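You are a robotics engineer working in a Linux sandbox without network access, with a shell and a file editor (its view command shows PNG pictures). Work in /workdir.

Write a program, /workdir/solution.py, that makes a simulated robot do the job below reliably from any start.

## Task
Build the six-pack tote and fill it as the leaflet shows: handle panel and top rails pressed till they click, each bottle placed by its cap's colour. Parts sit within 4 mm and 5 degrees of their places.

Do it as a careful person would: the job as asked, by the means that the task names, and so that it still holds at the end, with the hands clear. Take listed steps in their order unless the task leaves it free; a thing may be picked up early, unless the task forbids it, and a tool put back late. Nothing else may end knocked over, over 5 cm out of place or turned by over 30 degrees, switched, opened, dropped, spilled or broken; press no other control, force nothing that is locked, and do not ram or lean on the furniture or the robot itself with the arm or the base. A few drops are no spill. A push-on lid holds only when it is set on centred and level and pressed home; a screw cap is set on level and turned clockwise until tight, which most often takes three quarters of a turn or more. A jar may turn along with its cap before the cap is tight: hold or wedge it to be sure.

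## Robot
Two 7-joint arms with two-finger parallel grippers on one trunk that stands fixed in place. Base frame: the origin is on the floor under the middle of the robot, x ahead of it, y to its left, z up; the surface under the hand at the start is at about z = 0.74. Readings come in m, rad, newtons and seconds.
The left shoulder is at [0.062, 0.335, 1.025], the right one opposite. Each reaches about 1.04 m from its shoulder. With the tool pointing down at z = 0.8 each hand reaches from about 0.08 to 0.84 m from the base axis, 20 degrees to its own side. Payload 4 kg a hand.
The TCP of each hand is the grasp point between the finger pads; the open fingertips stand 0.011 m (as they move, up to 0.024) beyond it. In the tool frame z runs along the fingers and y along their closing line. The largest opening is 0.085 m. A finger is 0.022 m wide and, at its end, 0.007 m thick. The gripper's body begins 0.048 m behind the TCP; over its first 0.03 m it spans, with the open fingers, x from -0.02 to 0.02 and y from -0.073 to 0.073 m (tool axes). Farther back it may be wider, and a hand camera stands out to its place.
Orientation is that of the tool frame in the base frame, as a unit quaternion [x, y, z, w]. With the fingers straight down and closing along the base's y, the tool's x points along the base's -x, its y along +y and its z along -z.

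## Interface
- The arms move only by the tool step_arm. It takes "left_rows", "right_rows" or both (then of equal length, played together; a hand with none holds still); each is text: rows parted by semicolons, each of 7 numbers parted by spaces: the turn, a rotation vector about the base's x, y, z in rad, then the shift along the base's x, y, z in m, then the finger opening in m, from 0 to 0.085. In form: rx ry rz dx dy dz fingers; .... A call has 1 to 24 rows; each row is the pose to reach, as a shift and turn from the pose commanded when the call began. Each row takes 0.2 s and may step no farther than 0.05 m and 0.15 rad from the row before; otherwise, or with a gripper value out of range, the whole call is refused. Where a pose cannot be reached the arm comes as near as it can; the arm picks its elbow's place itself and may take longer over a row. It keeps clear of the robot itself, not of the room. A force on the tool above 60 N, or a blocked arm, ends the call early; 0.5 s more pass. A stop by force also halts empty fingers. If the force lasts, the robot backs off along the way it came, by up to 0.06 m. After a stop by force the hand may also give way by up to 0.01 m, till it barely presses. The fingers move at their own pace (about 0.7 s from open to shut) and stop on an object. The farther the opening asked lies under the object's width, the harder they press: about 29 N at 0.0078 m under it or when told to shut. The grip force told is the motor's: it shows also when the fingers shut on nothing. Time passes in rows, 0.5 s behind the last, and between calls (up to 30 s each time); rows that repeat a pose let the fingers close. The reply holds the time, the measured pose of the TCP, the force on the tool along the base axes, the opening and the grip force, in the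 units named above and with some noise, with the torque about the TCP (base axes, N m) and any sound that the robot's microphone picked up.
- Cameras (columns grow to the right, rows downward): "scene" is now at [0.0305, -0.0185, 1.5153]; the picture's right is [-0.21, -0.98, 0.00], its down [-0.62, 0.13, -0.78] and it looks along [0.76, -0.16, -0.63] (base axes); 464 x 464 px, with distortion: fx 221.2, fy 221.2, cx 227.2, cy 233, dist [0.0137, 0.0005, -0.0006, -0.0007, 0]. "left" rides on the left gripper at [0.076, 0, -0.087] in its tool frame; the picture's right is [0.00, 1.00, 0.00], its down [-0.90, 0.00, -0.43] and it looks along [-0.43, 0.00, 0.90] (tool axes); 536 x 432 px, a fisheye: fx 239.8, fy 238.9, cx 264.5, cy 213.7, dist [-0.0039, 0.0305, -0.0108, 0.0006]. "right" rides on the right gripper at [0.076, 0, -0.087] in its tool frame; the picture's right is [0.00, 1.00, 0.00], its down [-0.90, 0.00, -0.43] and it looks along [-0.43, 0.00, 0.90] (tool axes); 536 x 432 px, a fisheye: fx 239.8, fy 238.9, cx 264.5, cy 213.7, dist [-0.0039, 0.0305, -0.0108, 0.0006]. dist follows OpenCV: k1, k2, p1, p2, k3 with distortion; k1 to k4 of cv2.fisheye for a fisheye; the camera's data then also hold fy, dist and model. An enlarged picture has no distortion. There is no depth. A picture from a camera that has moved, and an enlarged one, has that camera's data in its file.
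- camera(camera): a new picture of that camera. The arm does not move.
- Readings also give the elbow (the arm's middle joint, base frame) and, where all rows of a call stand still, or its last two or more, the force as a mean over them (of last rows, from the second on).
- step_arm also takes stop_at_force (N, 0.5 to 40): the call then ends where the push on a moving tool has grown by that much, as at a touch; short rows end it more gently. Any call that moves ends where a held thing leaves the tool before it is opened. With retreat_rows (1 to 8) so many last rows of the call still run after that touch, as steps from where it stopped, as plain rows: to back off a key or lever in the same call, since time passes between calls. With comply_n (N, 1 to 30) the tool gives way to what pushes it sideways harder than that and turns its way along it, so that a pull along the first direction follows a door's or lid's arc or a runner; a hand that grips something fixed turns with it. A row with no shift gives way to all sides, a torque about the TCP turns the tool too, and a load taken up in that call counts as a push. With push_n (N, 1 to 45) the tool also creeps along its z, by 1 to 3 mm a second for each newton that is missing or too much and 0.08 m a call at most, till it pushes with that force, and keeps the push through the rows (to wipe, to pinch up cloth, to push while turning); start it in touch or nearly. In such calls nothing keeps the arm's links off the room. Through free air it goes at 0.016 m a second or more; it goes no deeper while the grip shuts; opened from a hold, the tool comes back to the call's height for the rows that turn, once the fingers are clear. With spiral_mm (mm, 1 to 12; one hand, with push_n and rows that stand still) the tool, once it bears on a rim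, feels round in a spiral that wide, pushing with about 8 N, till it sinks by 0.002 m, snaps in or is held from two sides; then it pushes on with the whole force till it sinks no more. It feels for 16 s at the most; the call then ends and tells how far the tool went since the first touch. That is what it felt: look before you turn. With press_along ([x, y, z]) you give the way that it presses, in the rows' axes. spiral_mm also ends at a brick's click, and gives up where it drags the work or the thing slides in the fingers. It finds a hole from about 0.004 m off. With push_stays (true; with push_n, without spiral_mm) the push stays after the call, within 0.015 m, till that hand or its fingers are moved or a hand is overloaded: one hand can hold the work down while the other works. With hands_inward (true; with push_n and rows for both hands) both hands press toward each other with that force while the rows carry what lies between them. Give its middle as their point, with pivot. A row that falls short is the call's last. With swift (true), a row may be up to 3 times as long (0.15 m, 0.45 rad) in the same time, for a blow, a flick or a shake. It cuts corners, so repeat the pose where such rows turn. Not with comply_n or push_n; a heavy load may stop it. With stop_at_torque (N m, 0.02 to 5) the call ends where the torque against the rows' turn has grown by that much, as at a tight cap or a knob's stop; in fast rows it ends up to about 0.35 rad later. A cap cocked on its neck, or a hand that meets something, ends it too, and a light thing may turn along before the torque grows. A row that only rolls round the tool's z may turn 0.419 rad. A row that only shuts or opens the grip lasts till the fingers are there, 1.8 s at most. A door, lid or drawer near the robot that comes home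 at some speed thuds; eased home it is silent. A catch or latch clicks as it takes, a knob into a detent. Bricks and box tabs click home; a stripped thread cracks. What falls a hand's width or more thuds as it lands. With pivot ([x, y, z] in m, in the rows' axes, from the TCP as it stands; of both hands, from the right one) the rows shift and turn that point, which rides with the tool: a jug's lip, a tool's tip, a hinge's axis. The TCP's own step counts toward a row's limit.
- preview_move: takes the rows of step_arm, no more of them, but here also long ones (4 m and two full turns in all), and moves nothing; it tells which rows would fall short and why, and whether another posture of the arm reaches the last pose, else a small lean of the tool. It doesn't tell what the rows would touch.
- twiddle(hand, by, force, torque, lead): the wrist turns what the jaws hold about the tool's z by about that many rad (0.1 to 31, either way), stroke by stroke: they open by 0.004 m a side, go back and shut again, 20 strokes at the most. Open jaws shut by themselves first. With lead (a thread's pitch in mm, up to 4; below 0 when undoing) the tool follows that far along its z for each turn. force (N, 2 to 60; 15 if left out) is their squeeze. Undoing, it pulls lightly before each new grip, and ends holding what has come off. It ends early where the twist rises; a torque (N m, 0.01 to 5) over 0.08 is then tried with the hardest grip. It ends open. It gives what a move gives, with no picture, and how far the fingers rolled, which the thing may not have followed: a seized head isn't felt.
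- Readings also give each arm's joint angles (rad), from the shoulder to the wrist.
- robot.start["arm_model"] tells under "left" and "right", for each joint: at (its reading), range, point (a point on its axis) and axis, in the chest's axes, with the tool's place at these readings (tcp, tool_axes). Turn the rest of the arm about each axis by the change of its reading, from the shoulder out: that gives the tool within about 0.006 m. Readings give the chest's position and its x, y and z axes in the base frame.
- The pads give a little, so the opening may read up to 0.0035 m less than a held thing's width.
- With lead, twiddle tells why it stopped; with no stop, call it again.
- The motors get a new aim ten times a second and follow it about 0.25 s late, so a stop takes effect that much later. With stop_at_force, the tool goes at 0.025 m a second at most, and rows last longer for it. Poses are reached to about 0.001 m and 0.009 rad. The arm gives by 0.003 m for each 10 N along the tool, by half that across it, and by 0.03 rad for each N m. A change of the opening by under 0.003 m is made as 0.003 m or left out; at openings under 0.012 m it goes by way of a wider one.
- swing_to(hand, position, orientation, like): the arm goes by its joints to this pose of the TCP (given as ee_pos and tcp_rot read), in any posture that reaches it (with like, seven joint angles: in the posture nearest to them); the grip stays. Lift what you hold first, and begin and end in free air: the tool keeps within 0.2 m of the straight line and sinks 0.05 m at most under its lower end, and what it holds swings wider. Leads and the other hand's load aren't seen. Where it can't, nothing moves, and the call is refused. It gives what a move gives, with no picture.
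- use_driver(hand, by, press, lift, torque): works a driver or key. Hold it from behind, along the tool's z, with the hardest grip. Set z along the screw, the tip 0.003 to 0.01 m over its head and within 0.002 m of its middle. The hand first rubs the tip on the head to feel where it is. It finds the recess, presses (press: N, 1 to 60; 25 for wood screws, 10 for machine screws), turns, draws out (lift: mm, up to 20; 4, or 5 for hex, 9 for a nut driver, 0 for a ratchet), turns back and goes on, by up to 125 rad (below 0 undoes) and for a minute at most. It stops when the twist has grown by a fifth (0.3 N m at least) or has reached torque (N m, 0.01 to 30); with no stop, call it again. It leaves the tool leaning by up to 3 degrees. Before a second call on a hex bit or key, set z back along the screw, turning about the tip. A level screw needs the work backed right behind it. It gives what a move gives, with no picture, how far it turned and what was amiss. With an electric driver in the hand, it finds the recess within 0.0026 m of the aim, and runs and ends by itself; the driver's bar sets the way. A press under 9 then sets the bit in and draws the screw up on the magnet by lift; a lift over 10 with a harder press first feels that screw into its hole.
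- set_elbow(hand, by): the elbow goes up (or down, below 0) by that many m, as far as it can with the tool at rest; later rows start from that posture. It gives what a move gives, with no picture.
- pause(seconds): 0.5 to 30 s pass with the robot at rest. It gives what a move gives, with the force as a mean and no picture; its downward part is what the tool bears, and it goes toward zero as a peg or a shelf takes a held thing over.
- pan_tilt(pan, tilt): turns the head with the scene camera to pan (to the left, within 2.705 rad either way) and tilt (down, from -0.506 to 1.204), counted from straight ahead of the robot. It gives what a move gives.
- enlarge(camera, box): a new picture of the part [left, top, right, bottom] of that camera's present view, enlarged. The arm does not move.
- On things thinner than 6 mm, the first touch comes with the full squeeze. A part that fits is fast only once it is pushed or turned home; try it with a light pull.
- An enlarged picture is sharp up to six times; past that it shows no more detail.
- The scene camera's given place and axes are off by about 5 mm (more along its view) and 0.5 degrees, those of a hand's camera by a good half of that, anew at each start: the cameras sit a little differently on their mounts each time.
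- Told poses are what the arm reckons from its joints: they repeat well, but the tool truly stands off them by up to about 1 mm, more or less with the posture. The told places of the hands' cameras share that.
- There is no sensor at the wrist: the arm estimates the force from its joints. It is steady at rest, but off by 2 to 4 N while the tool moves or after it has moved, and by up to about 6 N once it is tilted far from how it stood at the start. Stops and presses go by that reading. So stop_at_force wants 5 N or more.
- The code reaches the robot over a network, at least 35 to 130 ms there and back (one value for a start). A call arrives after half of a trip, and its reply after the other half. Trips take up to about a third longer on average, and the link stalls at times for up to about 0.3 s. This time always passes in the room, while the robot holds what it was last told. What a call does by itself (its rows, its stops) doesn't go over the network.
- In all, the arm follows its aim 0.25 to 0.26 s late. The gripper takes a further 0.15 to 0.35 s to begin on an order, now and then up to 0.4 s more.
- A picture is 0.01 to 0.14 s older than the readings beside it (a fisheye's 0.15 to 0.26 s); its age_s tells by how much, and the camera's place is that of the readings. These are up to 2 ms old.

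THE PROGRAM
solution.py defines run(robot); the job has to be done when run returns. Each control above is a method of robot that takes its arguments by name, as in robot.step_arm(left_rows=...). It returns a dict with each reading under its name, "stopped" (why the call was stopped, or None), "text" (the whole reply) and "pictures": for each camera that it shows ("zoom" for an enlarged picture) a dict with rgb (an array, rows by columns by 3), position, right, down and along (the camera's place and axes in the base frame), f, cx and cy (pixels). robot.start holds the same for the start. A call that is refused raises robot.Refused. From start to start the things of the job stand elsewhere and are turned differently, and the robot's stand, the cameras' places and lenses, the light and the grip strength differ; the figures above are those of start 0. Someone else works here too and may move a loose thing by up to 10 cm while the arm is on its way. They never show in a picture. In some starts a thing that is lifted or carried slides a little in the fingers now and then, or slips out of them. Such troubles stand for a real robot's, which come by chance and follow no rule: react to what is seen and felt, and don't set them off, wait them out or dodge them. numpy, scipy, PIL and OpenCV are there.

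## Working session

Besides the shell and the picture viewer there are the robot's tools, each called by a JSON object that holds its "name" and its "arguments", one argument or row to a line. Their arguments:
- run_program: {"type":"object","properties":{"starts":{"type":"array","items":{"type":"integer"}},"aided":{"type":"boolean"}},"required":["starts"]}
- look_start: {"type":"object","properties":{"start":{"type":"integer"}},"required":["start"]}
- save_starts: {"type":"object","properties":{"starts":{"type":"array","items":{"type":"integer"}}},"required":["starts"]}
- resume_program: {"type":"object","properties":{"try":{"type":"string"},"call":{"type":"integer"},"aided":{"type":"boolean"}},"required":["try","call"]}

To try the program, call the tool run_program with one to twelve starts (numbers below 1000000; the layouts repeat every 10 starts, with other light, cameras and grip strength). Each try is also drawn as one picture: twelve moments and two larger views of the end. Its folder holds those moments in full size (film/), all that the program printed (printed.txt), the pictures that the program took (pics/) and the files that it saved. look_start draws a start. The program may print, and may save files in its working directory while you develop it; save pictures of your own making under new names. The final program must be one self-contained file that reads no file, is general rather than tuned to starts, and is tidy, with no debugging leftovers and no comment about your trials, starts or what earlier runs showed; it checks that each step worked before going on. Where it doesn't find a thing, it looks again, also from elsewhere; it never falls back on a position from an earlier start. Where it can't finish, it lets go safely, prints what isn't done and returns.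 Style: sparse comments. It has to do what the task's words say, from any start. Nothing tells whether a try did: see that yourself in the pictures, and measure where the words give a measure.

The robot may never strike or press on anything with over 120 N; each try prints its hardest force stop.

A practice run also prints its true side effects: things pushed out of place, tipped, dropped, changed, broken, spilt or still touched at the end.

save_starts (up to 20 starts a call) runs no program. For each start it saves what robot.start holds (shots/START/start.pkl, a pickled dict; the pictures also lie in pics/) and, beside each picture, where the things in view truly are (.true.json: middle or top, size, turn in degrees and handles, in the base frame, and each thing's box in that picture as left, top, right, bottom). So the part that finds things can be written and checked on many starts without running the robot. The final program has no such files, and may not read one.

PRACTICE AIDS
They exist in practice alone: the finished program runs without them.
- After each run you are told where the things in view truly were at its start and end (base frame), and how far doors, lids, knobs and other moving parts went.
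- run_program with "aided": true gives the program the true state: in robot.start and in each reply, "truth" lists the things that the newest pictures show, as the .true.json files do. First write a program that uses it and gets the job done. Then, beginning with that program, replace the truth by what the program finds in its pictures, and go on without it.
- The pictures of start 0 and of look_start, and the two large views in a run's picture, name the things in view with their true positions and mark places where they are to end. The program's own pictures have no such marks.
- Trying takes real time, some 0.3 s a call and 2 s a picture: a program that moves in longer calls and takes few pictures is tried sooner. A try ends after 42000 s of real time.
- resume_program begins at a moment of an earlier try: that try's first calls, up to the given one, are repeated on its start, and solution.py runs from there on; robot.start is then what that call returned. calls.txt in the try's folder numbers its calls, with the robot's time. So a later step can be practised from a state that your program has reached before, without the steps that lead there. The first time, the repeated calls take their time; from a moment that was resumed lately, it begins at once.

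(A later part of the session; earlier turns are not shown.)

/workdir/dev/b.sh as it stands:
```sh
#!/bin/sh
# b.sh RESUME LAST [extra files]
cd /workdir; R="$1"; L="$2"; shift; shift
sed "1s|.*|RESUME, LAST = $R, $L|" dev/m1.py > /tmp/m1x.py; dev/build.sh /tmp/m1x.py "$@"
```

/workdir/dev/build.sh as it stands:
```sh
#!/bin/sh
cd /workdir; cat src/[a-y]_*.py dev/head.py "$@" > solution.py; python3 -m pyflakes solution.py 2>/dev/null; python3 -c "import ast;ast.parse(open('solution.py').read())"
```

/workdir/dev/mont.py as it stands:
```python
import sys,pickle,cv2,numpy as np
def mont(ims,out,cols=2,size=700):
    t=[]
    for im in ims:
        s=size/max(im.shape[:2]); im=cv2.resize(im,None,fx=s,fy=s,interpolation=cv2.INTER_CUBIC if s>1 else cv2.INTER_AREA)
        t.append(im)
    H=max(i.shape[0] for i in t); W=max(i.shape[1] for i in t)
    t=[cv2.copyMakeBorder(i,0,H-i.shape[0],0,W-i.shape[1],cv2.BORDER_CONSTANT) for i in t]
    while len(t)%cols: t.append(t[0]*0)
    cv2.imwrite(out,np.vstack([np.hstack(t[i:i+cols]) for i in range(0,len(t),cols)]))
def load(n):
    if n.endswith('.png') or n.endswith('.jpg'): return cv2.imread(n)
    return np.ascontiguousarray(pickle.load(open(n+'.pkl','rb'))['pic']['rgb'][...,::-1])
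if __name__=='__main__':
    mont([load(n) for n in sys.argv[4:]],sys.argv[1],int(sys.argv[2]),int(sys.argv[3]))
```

View /workdir/runs/043_start142/film.png

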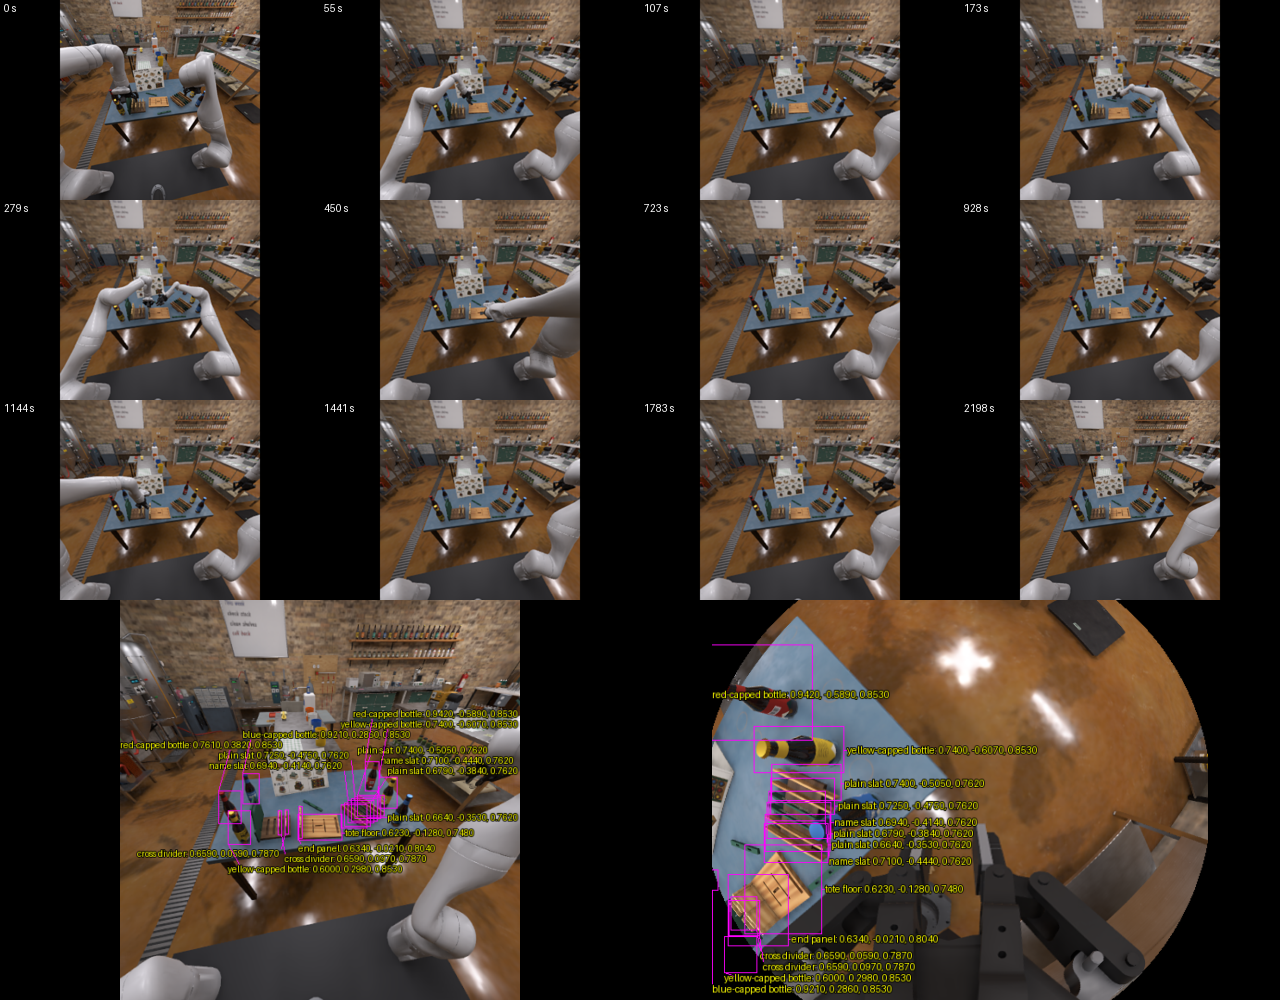

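```bash
cd /workdir; P=runs/043_start142; python3 dev/mont.py /tmp/m.png 3 430 $P/pics/229_zoom.png $P/pics/233_left.png $P/pics/234_zoom.png $P/pics/250_zoom.png $P/pics/252_zoom.png $P/pics/253_zoom.png; sed -n 380,470p runs/043_start144/calls.txt | awk '{printf "%s %s %s | ", $1,$2,$4}'; echo; tail -n +471 runs/043_start144/calls.txt | awk '{printf "%s %s %s | ", $1,$2,$4}'; echo;  ls runs/043_start144/pics | grep png | awk -F_ '$1>560' | tr '\n' ' '
```

```text
380 594.5 step_arm | 381 595.5 step_arm | 382 596.5 step_arm | 383 597.4 step_arm | 384 598.4 step_arm | 385 600.4 step_arm | 386 600.4 enlarge | 387 600.5 camera | 388 605.4 step_arm | 389 605.5 enlarge | 390 609.1 step_arm | 391 611.3 step_arm | 392 614.4 step_arm | 393 615.9 step_arm | 394 616.0 camera | 395 616.0 enlarge | 396 617.1 step_arm | 397 619.5 step_arm | 398 620.9 step_arm | 399 622.5 step_arm | 400 623.8 step_arm | 401 628.1 step_arm | 402 629.9 step_arm | 403 630.6 step_arm | 404 636.2 step_arm | 405 637.4 set_elbow | 406 637.4 enlarge | 407 637.5 camera | 408 637.6 camera | 409 640.1 step_arm | 410 640.1 enlarge | 411 640.2 enlarge | 412 640.3 camera | 413 642.2 step_arm | 414 643.7 step_arm | 415 645.3 step_arm | 416 646.9 step_arm | 417 650.0 step_arm | 418 653.2 step_arm | 419 657.5 step_arm | 420 657.5 enlarge | 421 657.6 camera | 422 657.7 camera | 423 661.0 step_arm | 424 664.0 step_arm | 425 664.0 enlarge | 426 664.1 camera | 427 664.2 camera | 428 665.9 step_arm | 429 667.7 step_arm | 430 667.8 enlarge | 431 667.8 camera | 432 667.9 camera | 433 672.9 step_arm | 434 674.2 set_elbow | 435 675.6 step_arm | 436 680.2 step_arm | 437 681.0 step_arm | 438 681.0 enlarge | 439 683.3 step_arm | 440 685.7 step_arm | 441 688.3 step_arm | 442 689.6 step_arm | 443 689.7 camera | 444 689.7 enlarge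 | 445 691.0 step_arm | 446 693.4 step_arm | 447 695.3 step_arm | 448 697.0 step_arm | 449 700.3 step_arm | 450 704.5 step_arm | 451 706.0 step_arm | 452 709.7 step_arm | 453 710.7 step_arm | 454 714.8 step_arm | 455 717.8 step_arm | 456 717.9 enlarge | 457 717.9 camera | 458 718.0 camera | 459 720.8 step_arm | 460 722.4 step_arm | 461 723.9 step_arm | 462 725.5 step_arm | 463 725.6 enlarge | 464 725.6 enlarge | 465 725.7 camera | 466 727.7 step_arm | 467 730.9 step_arm | 468 734.0 step_arm | 469 738.2 step_arm | 470 738.3 enlarge | 
471 738.4 camera | 472 738.5 camera | 473 741.8 step_arm | 474 744.8 step_arm | 475 744.9 enlarge | 476 744.9 camera | 477 745.0 camera | 478 746.8 step_arm | 479 748.6 step_arm | 480 748.6 enlarge | 481 748.7 camera | 482 748.8 camera | 483 753.0 step_arm | 484 756.0 step_arm | 485 757.1 step_arm | 486 760.6 step_arm | 487 763.4 step_arm | 488 764.1 step_arm | 489 764.2 enlarge | 490 766.3 step_arm | 491 768.4 step_arm | 492 770.7 step_arm | 493 772.6 step_arm | 494 772.7 camera | 495 772.8 enlarge | 496 773.9 step_arm | 497 776.3 step_arm | 498 777.8 step_arm | 499 779.4 step_arm | 500 780.6 step_arm | 501 784.8 step_arm | 502 786.8 step_arm | 503 787.5 step_arm | 504 794.1 step_arm | 505 795.7 set_elbow | 506 795.7 enlarge | 507 795.8 camera | 508 795.9 camera | 509 798.6 step_arm | 510 798.6 enlarge | 511 798.7 enlarge | 512 798.8 camera | 513 800.7 step_arm | 514 803.9 step_arm | 515 807.0 step_arm | 516 811.0 step_arm | 517 811.1 enlarge | 518 811.2 camera | 519 811.2 camera | 520 815.6 step_arm | 521 815.6 enlarge | 522 815.7 camera | 523 815.8 camera | 524 818.0 step_arm | 525 819.9 step_arm | 526 820.0 enlarge | 527 820.0 camera | 528 820.1 camera | 529 827.7 step_arm | 530 829.0 set_elbow | 531 830.0 step_arm | 532 833.0 step_arm |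 533 835.7 step_arm | 534 836.5 step_arm | 535 836.6 enlarge | 536 836.8 enlarge | 537 841.1 enlarge | 538 841.4 enlarge | 539 845.1 enlarge | 540 845.3 enlarge | 541 848.7 enlarge | 542 848.8 enlarge | 543 852.2 enlarge | 544 852.4 enlarge | 545 855.8 enlarge | 546 856.0 enlarge | 547 859.4 enlarge | 548 859.6 enlarge | 549 863.5 enlarge | 550 863.7 enlarge | 551 867.6 enlarge | 552 867.8 enlarge | 553 871.3 enlarge | 554 871.5 enlarge | 555 874.9 enlarge | 556 875.1 enlarge | 557 878.3 enlarge | 558 878.5 enlarge | 559 882.0 enlarge | 560 882.2 enlarge | 561 886.1 enlarge | 562 886.3 enlarge | 563 889.8 enlarge | 564 890.1 enlarge | 
565_zoom.png 566_left.png 567_right.png 570_zoom.png 571_left.png 572_right.png 575_zoom.png 576_left.png 577_right.png 584_zoom.png 585_zoom.png 586_zoom.png 587_zoom.png 588_zoom.png 589_zoom.png 590_zoom.png 591_zoom.png 592_zoom.png 593_zoom.png 594_zoom.png 595_zoom.png 596_zoom.png 598_zoom.png 599_zoom.png 600_zoom.png 601_zoom.png 602_zoom.png 603_zoom.png 604_zoom.png 605_zoom.png 606_zoom.png 607_zoom.png 608_zoom.png 609_zoom.png 610_zoom.png 611_zoom.png 612_zoom.png 613_zoom.png 614_zoom.png 
```

View /tmp/m.png

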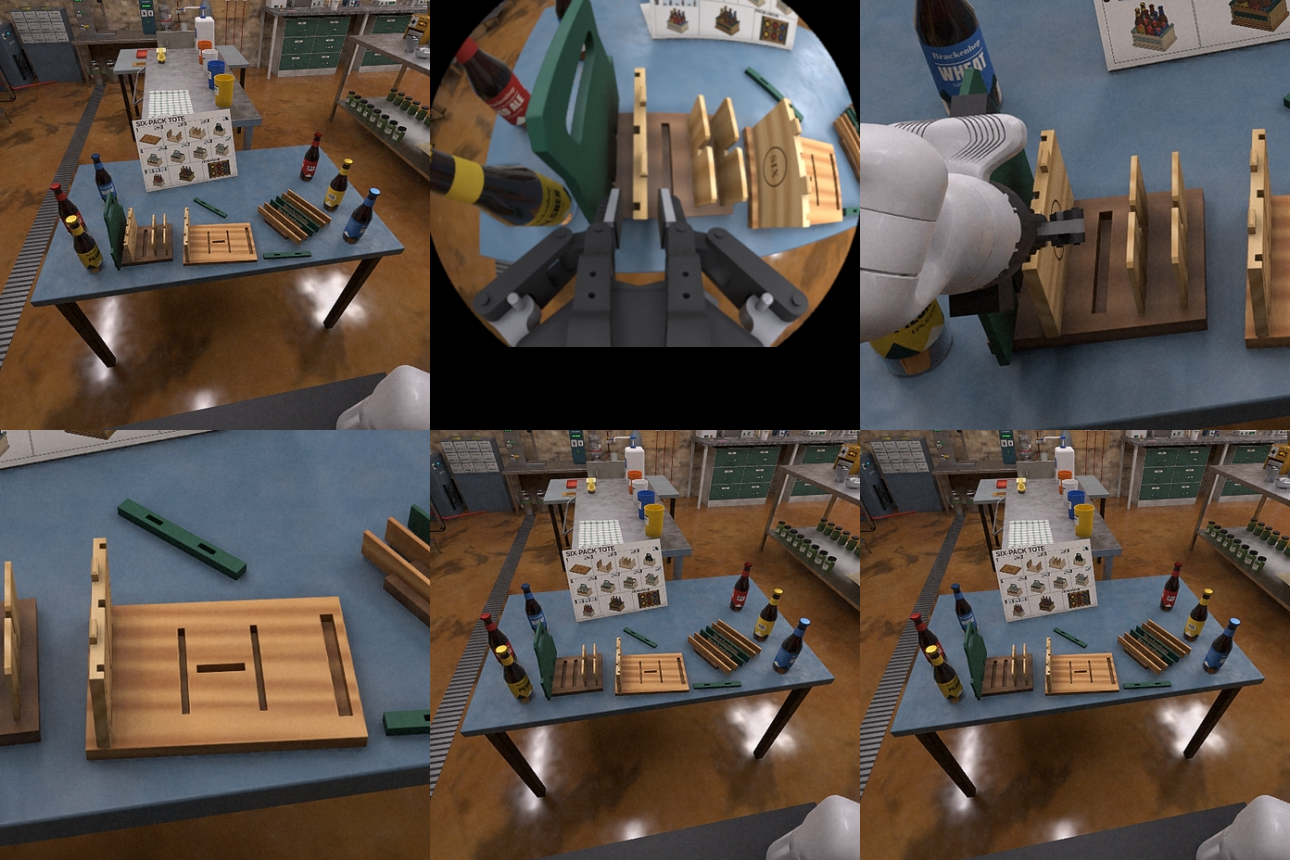

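```bash
cd /workdir; P=runs/043_start144; python3 dev/mont.py /tmp/m.png 3 430 $P/pics/565_zoom.png $P/pics/566_left.png $P/pics/570_zoom.png $P/pics/575_zoom.png $P/pics/576_left.png $P/pics/577_right.png $P/pics/584_zoom.png $P/pics/585_zoom.png $P/pics/586_zoom.png
```

```text
(no output)
```

View /tmp/m.png

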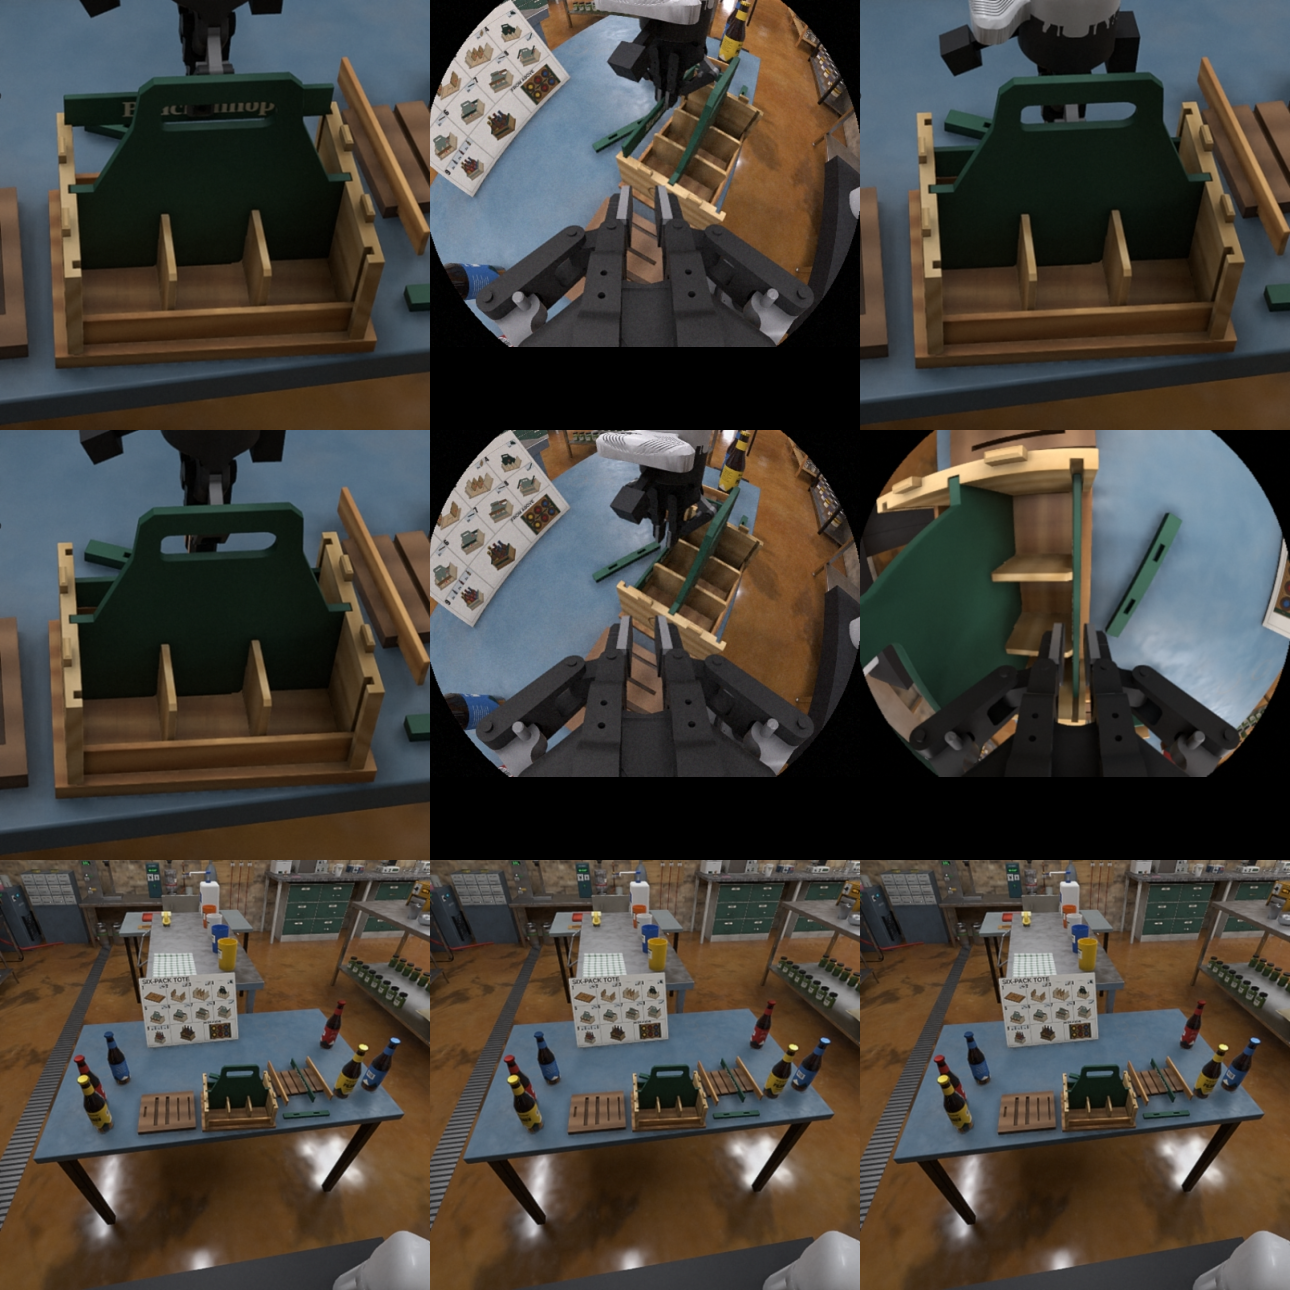

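```bash
cd /workdir; cp solution.py /tmp/final_043.py; cat dev/m1.py; dev/b.sh None 8
```

```text
RESUME, LAST = None, 99
def main(robot):
    if RESUME:
        jobs = [load_state('/workdir/runs/%s.pkl' % r, robot) for r in RESUME]
        def off(j):
            if 'left_ee_pos' in robot.start: return sum(np.abs(j.arms[h].T[:3, 3] - robot.start[h + '_ee_pos']).sum() for h in HANDS)
            return min(np.linalg.norm(j.eyes.place(h)[:3, 3] - p['position']) for h in j.eyes.lens for p in robot.start['pictures'].values())
        job = min(jobs, key=off); note('resumed', [off(j) for j in jobs]); upgrade(job)
    else:
        job = Job(robot); job.prepare(); job.done = 0; save_state(job, 0)
    while job.missing() and job.done < LAST:
        before_step(job)
        job.persist(job.fit_next); job.done = len(job.steps) - len(job.missing()); save_state(job, job.done)
        if not job.missing(): job.persist(job.inspect)
    job.let_go()
    note('DONE'); job.eyes.look('scene', together(job.family(job.floor)).corners(), 0.03)
def before_step(job): pass
def upgrade(job):
    if not hasattr(job, 'lost'): job.lost, job.rng = [], np.random.default_rng(0)
    for t in job.things:
        for k, v in dict(fallen=False, fitted=t.seat is not None, trace=(), bound=None).items(): t.__dict__.setdefault(k, v)
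    for t in job.things + job.lost:
        if t.__dict__.get('origin') is None: t.origin = t.trace[1][0][1] if t.trace else t.T
    job.table.colour = "table"; job.trouble = None; job.barred = []
    for t in job.things + job.lost: t.__dict__.pop('shape', None)
_persist, _errs = Job.persist, [0]
def persist(self, step):
    seen = []
    def once():
        if len(seen) > 5 and len(set(seen[-6:])) == 1: raise RuntimeError('gave up: ' + seen[-1])
        try: return step()
        except Trouble as e:
            seen.append(str(e)); _errs[0] += 1
            if not isinstance(e, Slipped) and not isinstance(self.robot, Replay): save_state(self, 'e%d' % _errs[0])
            raise
    return _persist(self, once)
Job.persist = persist
Replay = globals().get('Replay', type(None))
_review = Job.review
def review(self):
    if not self.lost or isinstance(self.robot, Replay): return _review(self)
    self.park_free(); _errs[0] += 1; save_state(self, 'l%d' % _errs[0]); _review(self); save_state(self, 't%d' % _errs[0])
Job.review = review
_upgrade = upgrade
def upgrade(job):
    _upgrade(job)
    for a in job.arms.values(): a.rest = pose((0.47, 0.77 * a.side, 1.12), pointing(42 * a.side, 18))
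```

{"name": "run_program", "arguments": {
  "starts": [144,142]
}}

```text
start 144: the program ran to its end; ended at 917 s after 585 calls; force stops 0; side effects: none; picture: runs/044_start144/film.png
truly, at the start (base frame, m): tote floor middle [0.74, -0.194, 0.748], turned -94.0 degrees; end panel middle [0.619, 0.063, 0.806], turned -92.0 degrees; cross divider middle [0.617, -0.013, 0.787], turned -2.0 degrees; end panel middle [0.62, 0.101, 0.806], turned -92.0 degrees; cross divider middle [0.618, 0.025, 0.787], turned -2.0 degrees; plain slat middle [0.692, -0.356, 0.762], turned 2.0 degrees; plain slat middle [0.693, -0.39, 0.762], turned 2.0 degrees; name slat middle [0.694, -0.424, 0.762], turned 2.0 degrees; name slat middle [0.695, -0.458, 0.762], turned 2.0 degrees; plain slat middle [0.696, -0.492, 0.762], turned 2.0 degrees; plain slat middle [0.697, -0.526, 0.762], turned 2.0 degrees; yellow-capped bottle middle [0.595, 0.276, 0.853], turned -117.0 degrees; red-capped bottle middle [0.689, 0.307, 0.853], turned -100.0 degrees; blue-capped bottle middle [0.804, 0.237, 0.853], turned 63.0 degrees; yellow-capped bottle middle [0.621, -0.591, 0.853], turned -89.0 degrees; red-capped bottle middle [0.904, -0.666, 0.853], turned 40.0 degrees
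truly, at the end (base frame, m): tote floor middle [0.596, -0.179, 0.748], turned -94.0 degrees; end panel middle [0.604, -0.071, 0.804], turned 86.0 degrees; cross divider middle [0.599, -0.144, 0.785], turned -4.0 degrees; end panel middle [0.588, -0.286, 0.804], turned -94.0 degrees; cross divider middle [0.594, -0.213, 0.785], turned -4.0 degrees; plain slat middle [0.692, -0.357, 0.762], turned 2.0 degrees; plain slat middle [0.667, -0.184, 0.772], turned 86.0 degrees; name slat middle [0.667, -0.184, 0.804], turned 86.0 degrees; name slat middle [0.695, -0.459, 0.762], turned 2.0 degrees; plain slat middle [0.525, -0.173, 0.772], turned 86.0 degrees; plain slat middle [0.697, -0.527, 0.762], turned 2.0 degrees; yellow-capped bottle middle [0.595, 0.276, 0.853], turned -117.0 degrees; red-capped bottle middle [0.689, 0.307, 0.853], turned -100.0 degrees; blue-capped bottle middle [0.804, 0.237, 0.853], turned 63.0 degrees; yellow-capped bottle middle [0.621, -0.591, 0.853], turned -89.0 degrees; red-capped bottle middle [0.904, -0.666, 0.853], turned 40.0 degrees

start 142: the program ran to its end; ended at 950 s after 552 calls; force stops 0; side effects: none; picture: runs/044_start142/film.png
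truly, at the start (base frame, m): tote floor middle [0.709, -0.131, 0.748], turned -96.0 degrees; end panel middle [0.661, 0.135, 0.806], turned -91.0 degrees; cross divider middle [0.659, 0.059, 0.787], turned -1.0 degrees; end panel middle [0.662, 0.173, 0.806], turned -91.0 degrees; cross divider middle [0.66, 0.097, 0.787], turned -1.0 degrees; plain slat middle [0.664, -0.353, 0.762], turned 27.0 degrees; plain slat middle [0.679, -0.384, 0.762], turned 27.0 degrees; name slat middle [0.694, -0.414, 0.762], turned 27.0 degrees; name slat middle [0.71, -0.444, 0.762], turned 27.0 degrees; plain slat middle [0.725, -0.475, 0.762], turned 27.0 degrees; plain slat middle [0.74, -0.505, 0.762], turned 27.0 degrees; yellow-capped bottle middle [0.6, 0.298, 0.853], turned -28.0 degrees; red-capped bottle middle [0.761, 0.382, 0.853], turned -63.0 degrees; blue-capped bottle middle [0.921, 0.286, 0.853], turned -67.0 degrees; yellow-capped bottle middle [0.74, -0.607, 0.853], turned 91.0 degrees; red-capped bottle middle [0.942, -0.589, 0.853], turned 135.0 degrees
truly, at the end (base frame, m): tote floor middle [0.624, -0.12, 0.748], turned -96.0 degrees; end panel middle [0.635, -0.013, 0.804], turned 84.0 degrees; cross divider middle [0.627, -0.085, 0.785], turned -6.0 degrees; end panel middle [0.612, -0.228, 0.804], turned -96.0 degrees; cross divider middle [0.62, -0.155, 0.785], turned -6.0 degrees; plain slat middle [0.694, -0.127, 0.772], turned 84.0 degrees; plain slat middle [0.553, -0.112, 0.772], turned 84.0 degrees; name slat middle [0.694, -0.127, 0.804], turned 84.0 degrees; name slat middle [0.71, -0.446, 0.762], turned 27.0 degrees; plain slat middle [0.725, -0.476, 0.762], turned 27.0 degrees; plain slat middle [0.741, -0.507, 0.762], turned 27.0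 degrees; yellow-capped bottle middle [0.6, 0.298, 0.853], turned -28.0 degrees; red-capped bottle middle [0.761, 0.382, 0.853], turned -63.0 degrees; blue-capped bottle middle [0.921, 0.286, 0.853], turned -67.0 degrees; yellow-capped bottle middle [0.74, -0.607, 0.853], turned 91.0 degrees; red-capped bottle middle [0.942, -0.589, 0.853], turned 135.0 degrees
```

```bash
cd /workdir; grep -nE "AGAIN|DROP|MOVED|TROUBLE|DONE|TRACKED|PLAN" runs/044_start142/notes.txt | cut -c1-190; echo; grep -nE "AGAIN|DROP|MOVED|TROUBLE|DONE|TRACKED" runs/044_start144/notes.txt | cut -c1-190; tail -42 runs/044_start144/notes.txt | cut -c1-170
```

```text
9:  89  152 MOVED top rail False 0.16 [874.7 -54.8 739.6|-0.00 0.00 62.53] [900.7 13.1 739.5|-0.00 -0.00 62.38]
17: 126  224 PLAN end panel left 0.62 [661.7 135.4 851.8|-179.96 -0.01 -1.59] [635.6 -13.1 849.8|179.99 0.00 174.03]
30: 176  303 PLAN end panel left 1.34 [578.4 175.2 853.3|-179.90 -40.04 -1.63] [529.2 -219.1 851.1|-179.99 -40.03 -5.92]
43: 222  378 PLAN divider left -0.42 [649.8 96.5 819.9|-179.94 -14.03 -1.59] [611.2 -154.1 817.7|-179.99 -14.02 -6.02]
56: 266  444 PLAN divider left -0.82 [648.8 58.7 819.3|-179.88 -7.02 -1.53] [618.4 -85.0 817.0|-179.87 -7.06 -6.02]
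69: 314  514 PLAN handle panel left -0.19 [662.9 210.3 953.6|-179.78 -50.05 -1.67] [624.2 -120.7 950.5|-179.85 -49.94 -96.19]
91: 381  630 PLAN plain slat right 1.22 [663.9 -353.5 784.1|-179.99 -6.94 26.49] [694.8 -127.4 794.7|179.90 -7.11 83.89]
106: 443  750 PLAN plain slat right 1.17 [678.1 -384.4 782.8|-180.00 0.01 26.56] [553.1 -113.3 793.6|179.98 -0.12 83.83]
121: 496  842 PLAN name slat right 1.25 [693.9 -414.8 783.7|-179.99 -7.00 26.52] [694.5 -128.7 826.8|-179.93 -7.11 83.82]
136: 551  950 DONE

155: 584  917 DONE
 444  709 PLAN plain slat right 1.15 [695.3 -492.8 783.4|179.91 0.07 1.65] [526.7 -173.8 794.1|179.94 -0.06 85.73]
 450  718 approach plain slat 0.96 1.00 [-0.38  0.33  0.06  0.33 -0.02 -0.05]
 453  724 took 6.10 34.10 [ 0.12 -0.45  0.43  0.07 -0.03 -0.23]
 459  738 watch [501.9 49.0 929.6|180.00 -65.00 -80.00]
 467  748 sight 0.90 1176 0.99 167 [ 0.3   0.11  0.04 -0.    0.03 -0.03] [0.98 0.09 0.74 0.63 0.12 0.29]
 467  748 room 2.47 0.00
 474  756 sight 0.90 1404 0.96 193 [-0.3   0.15  0.01 -0.    0.02 -0.01] [-0.61  0.1  -0.3   0.24 -0.14  0.1 ]
 478  768 thread [-0.31  0.39 -3.94  0.34 -0.47  0.1 ]
 481  768 sight 0.89 1131 0.95 166 [ 0.32 -0.13  0.04 -0.    0.02  0.05] [ 0.11  0.13 -0.05  0.17  0.02  0.06]
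 483  775 down [-0.1  -0.11 -0.62  0.12  0.23  0.25] [ 2.4 -0.6  2.1]
 486  775 sight 0.90 925 0.97 99 [-0.43  0.04 -0.   -0.01  0.   -0.04] [ 0.    0.22 -0.71 -0.03  0.08 -0.14]
 486  775 seat 0.76 -0.83
 491  779 sight 0.90 968 0.99 166 [ 0.35 -0.03 -0.02 -0.   -0.01  0.06] [ 0.   -0.84  0.63 -0.12 -0.42 -0.26]
 491  779 CHECK plain slat [-0.12 -0.84 -0.71 -0.07 -0.19 -0.22]
 491  779 STATE 7
 501  798 PLAN name slat right 1.13 [693.6 -425.0 783.4|179.89 0.06 1.68] [668.6 -184.2 826.2|-180.00 -0.04 85.76]
 507  806 approach name slat 0.92 0.98 [ 0.21  0.   -0.03  0.32  0.01  0.03]
 510  811 took 6.10 34.70 [ 0.67 -0.71 -0.16  0.09 -0.18 -0.24]
 515  821 watch [512.8 -193.9 928.8|180.00 -65.00 -20.00]
 522  832 sight 0.93 1008 0.97 157 [-1.03 -0.66 -0.03  0.02  0.02 -0.01] [0.37 0.18 0.57 0.62 0.05 0.28]
 522  832 room 4.70 0.00
 529  840 sight 0.94 1184 0.96 164 [ 0.01 -0.04 -0.04  0.01  0.02 -0.02] [ 0.09 -0.04 -0.08  0.48  0.21  0.16]
 536  857 thread [-1.59  0.2  -3.17  0.12 -0.31 -0.1 ]
 539  857 sight 0.90 991 0.94 133 [-0.04  0.43  0.06  0.01  0.01 -0.01] [ 0.28 -0.04  0.36  0.37 -0.18 -0.02]
 543  859 sight 0.91 1023 0.99 153 [ 0.07 -0.25 -0.06  0.02  0.01  0.08] [-0.48  0.15 -0.33  0.27 -0.18 -0.11]
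 543  859 room 6.86 0.15
 550  867 sight 0.94 1200 0.98 153 [-0.23  0.01 -0.04 -0.    0.02 -0.04] [-0.15 -0.01  0.24  0.1   0.04  0.04]
 555  881 thread [-0.64  1.19 -2.96  0.47 -0.6   0.16]
 558  881 sight 0.91 990 0.90 134 [-0.08  0.42  0.11  0.01  0.   -0.01] [ 0.63 -0.14  0.29  0.12  0.86  0.04]
 559  886 STOP in row 17 (right hand): the force on the tool changed by as much as
 559  886 down [ 0.    0.95  4.62  0.44  0.49 -0.06] [ 5.  -1.4 -0.7]
 562  886 sight 0.91 903 0.92 55 [-0.26 -0.01  0.02 -0.02 -0.01 -0.05] [-0.   -0.3  -1.81 -0.02 -1.85  0.17]
 562  886 seat 1.69 5.55
 567  890 sight 0.92 1028 0.88 81 [-0.41 -0.19 -0.04  0.    0.    0.05] [-0.   -0.79 -1.26  0.18 -0.22  0.03]
 567  890 CHECK name slat [ 0.93  0.56  1.66  0.67 -1.72  0.23]
 576  905 sight 0.87 1151 0.96 107 [-0.06  0.57  0.02 -0.01 -0.03  0.02] [-0.   -1.22 -2.05 -1.4   1.49 -0.06]
 576  905 CHECK name slat [ 1.6  -0.56 -0.46 -0.76 -0.23  0.14]
 578  909 tamped 0.07 -0.06 [-1.72  0.56 -0.73]
 581  911 sight 0.86 1155 0.92 126 [ 0.11 -0.35 -0.05  0.01 -0.01  0.05] [ 0.   -0.92 -0.5  -1.51 -0.07  0.16]
 581  911 CHECK name slat [ 0.14 -0.97 -0.49 -1.54 -0.08  0.1 ]
 581  911 STATE 8
 584  917 DONE
```

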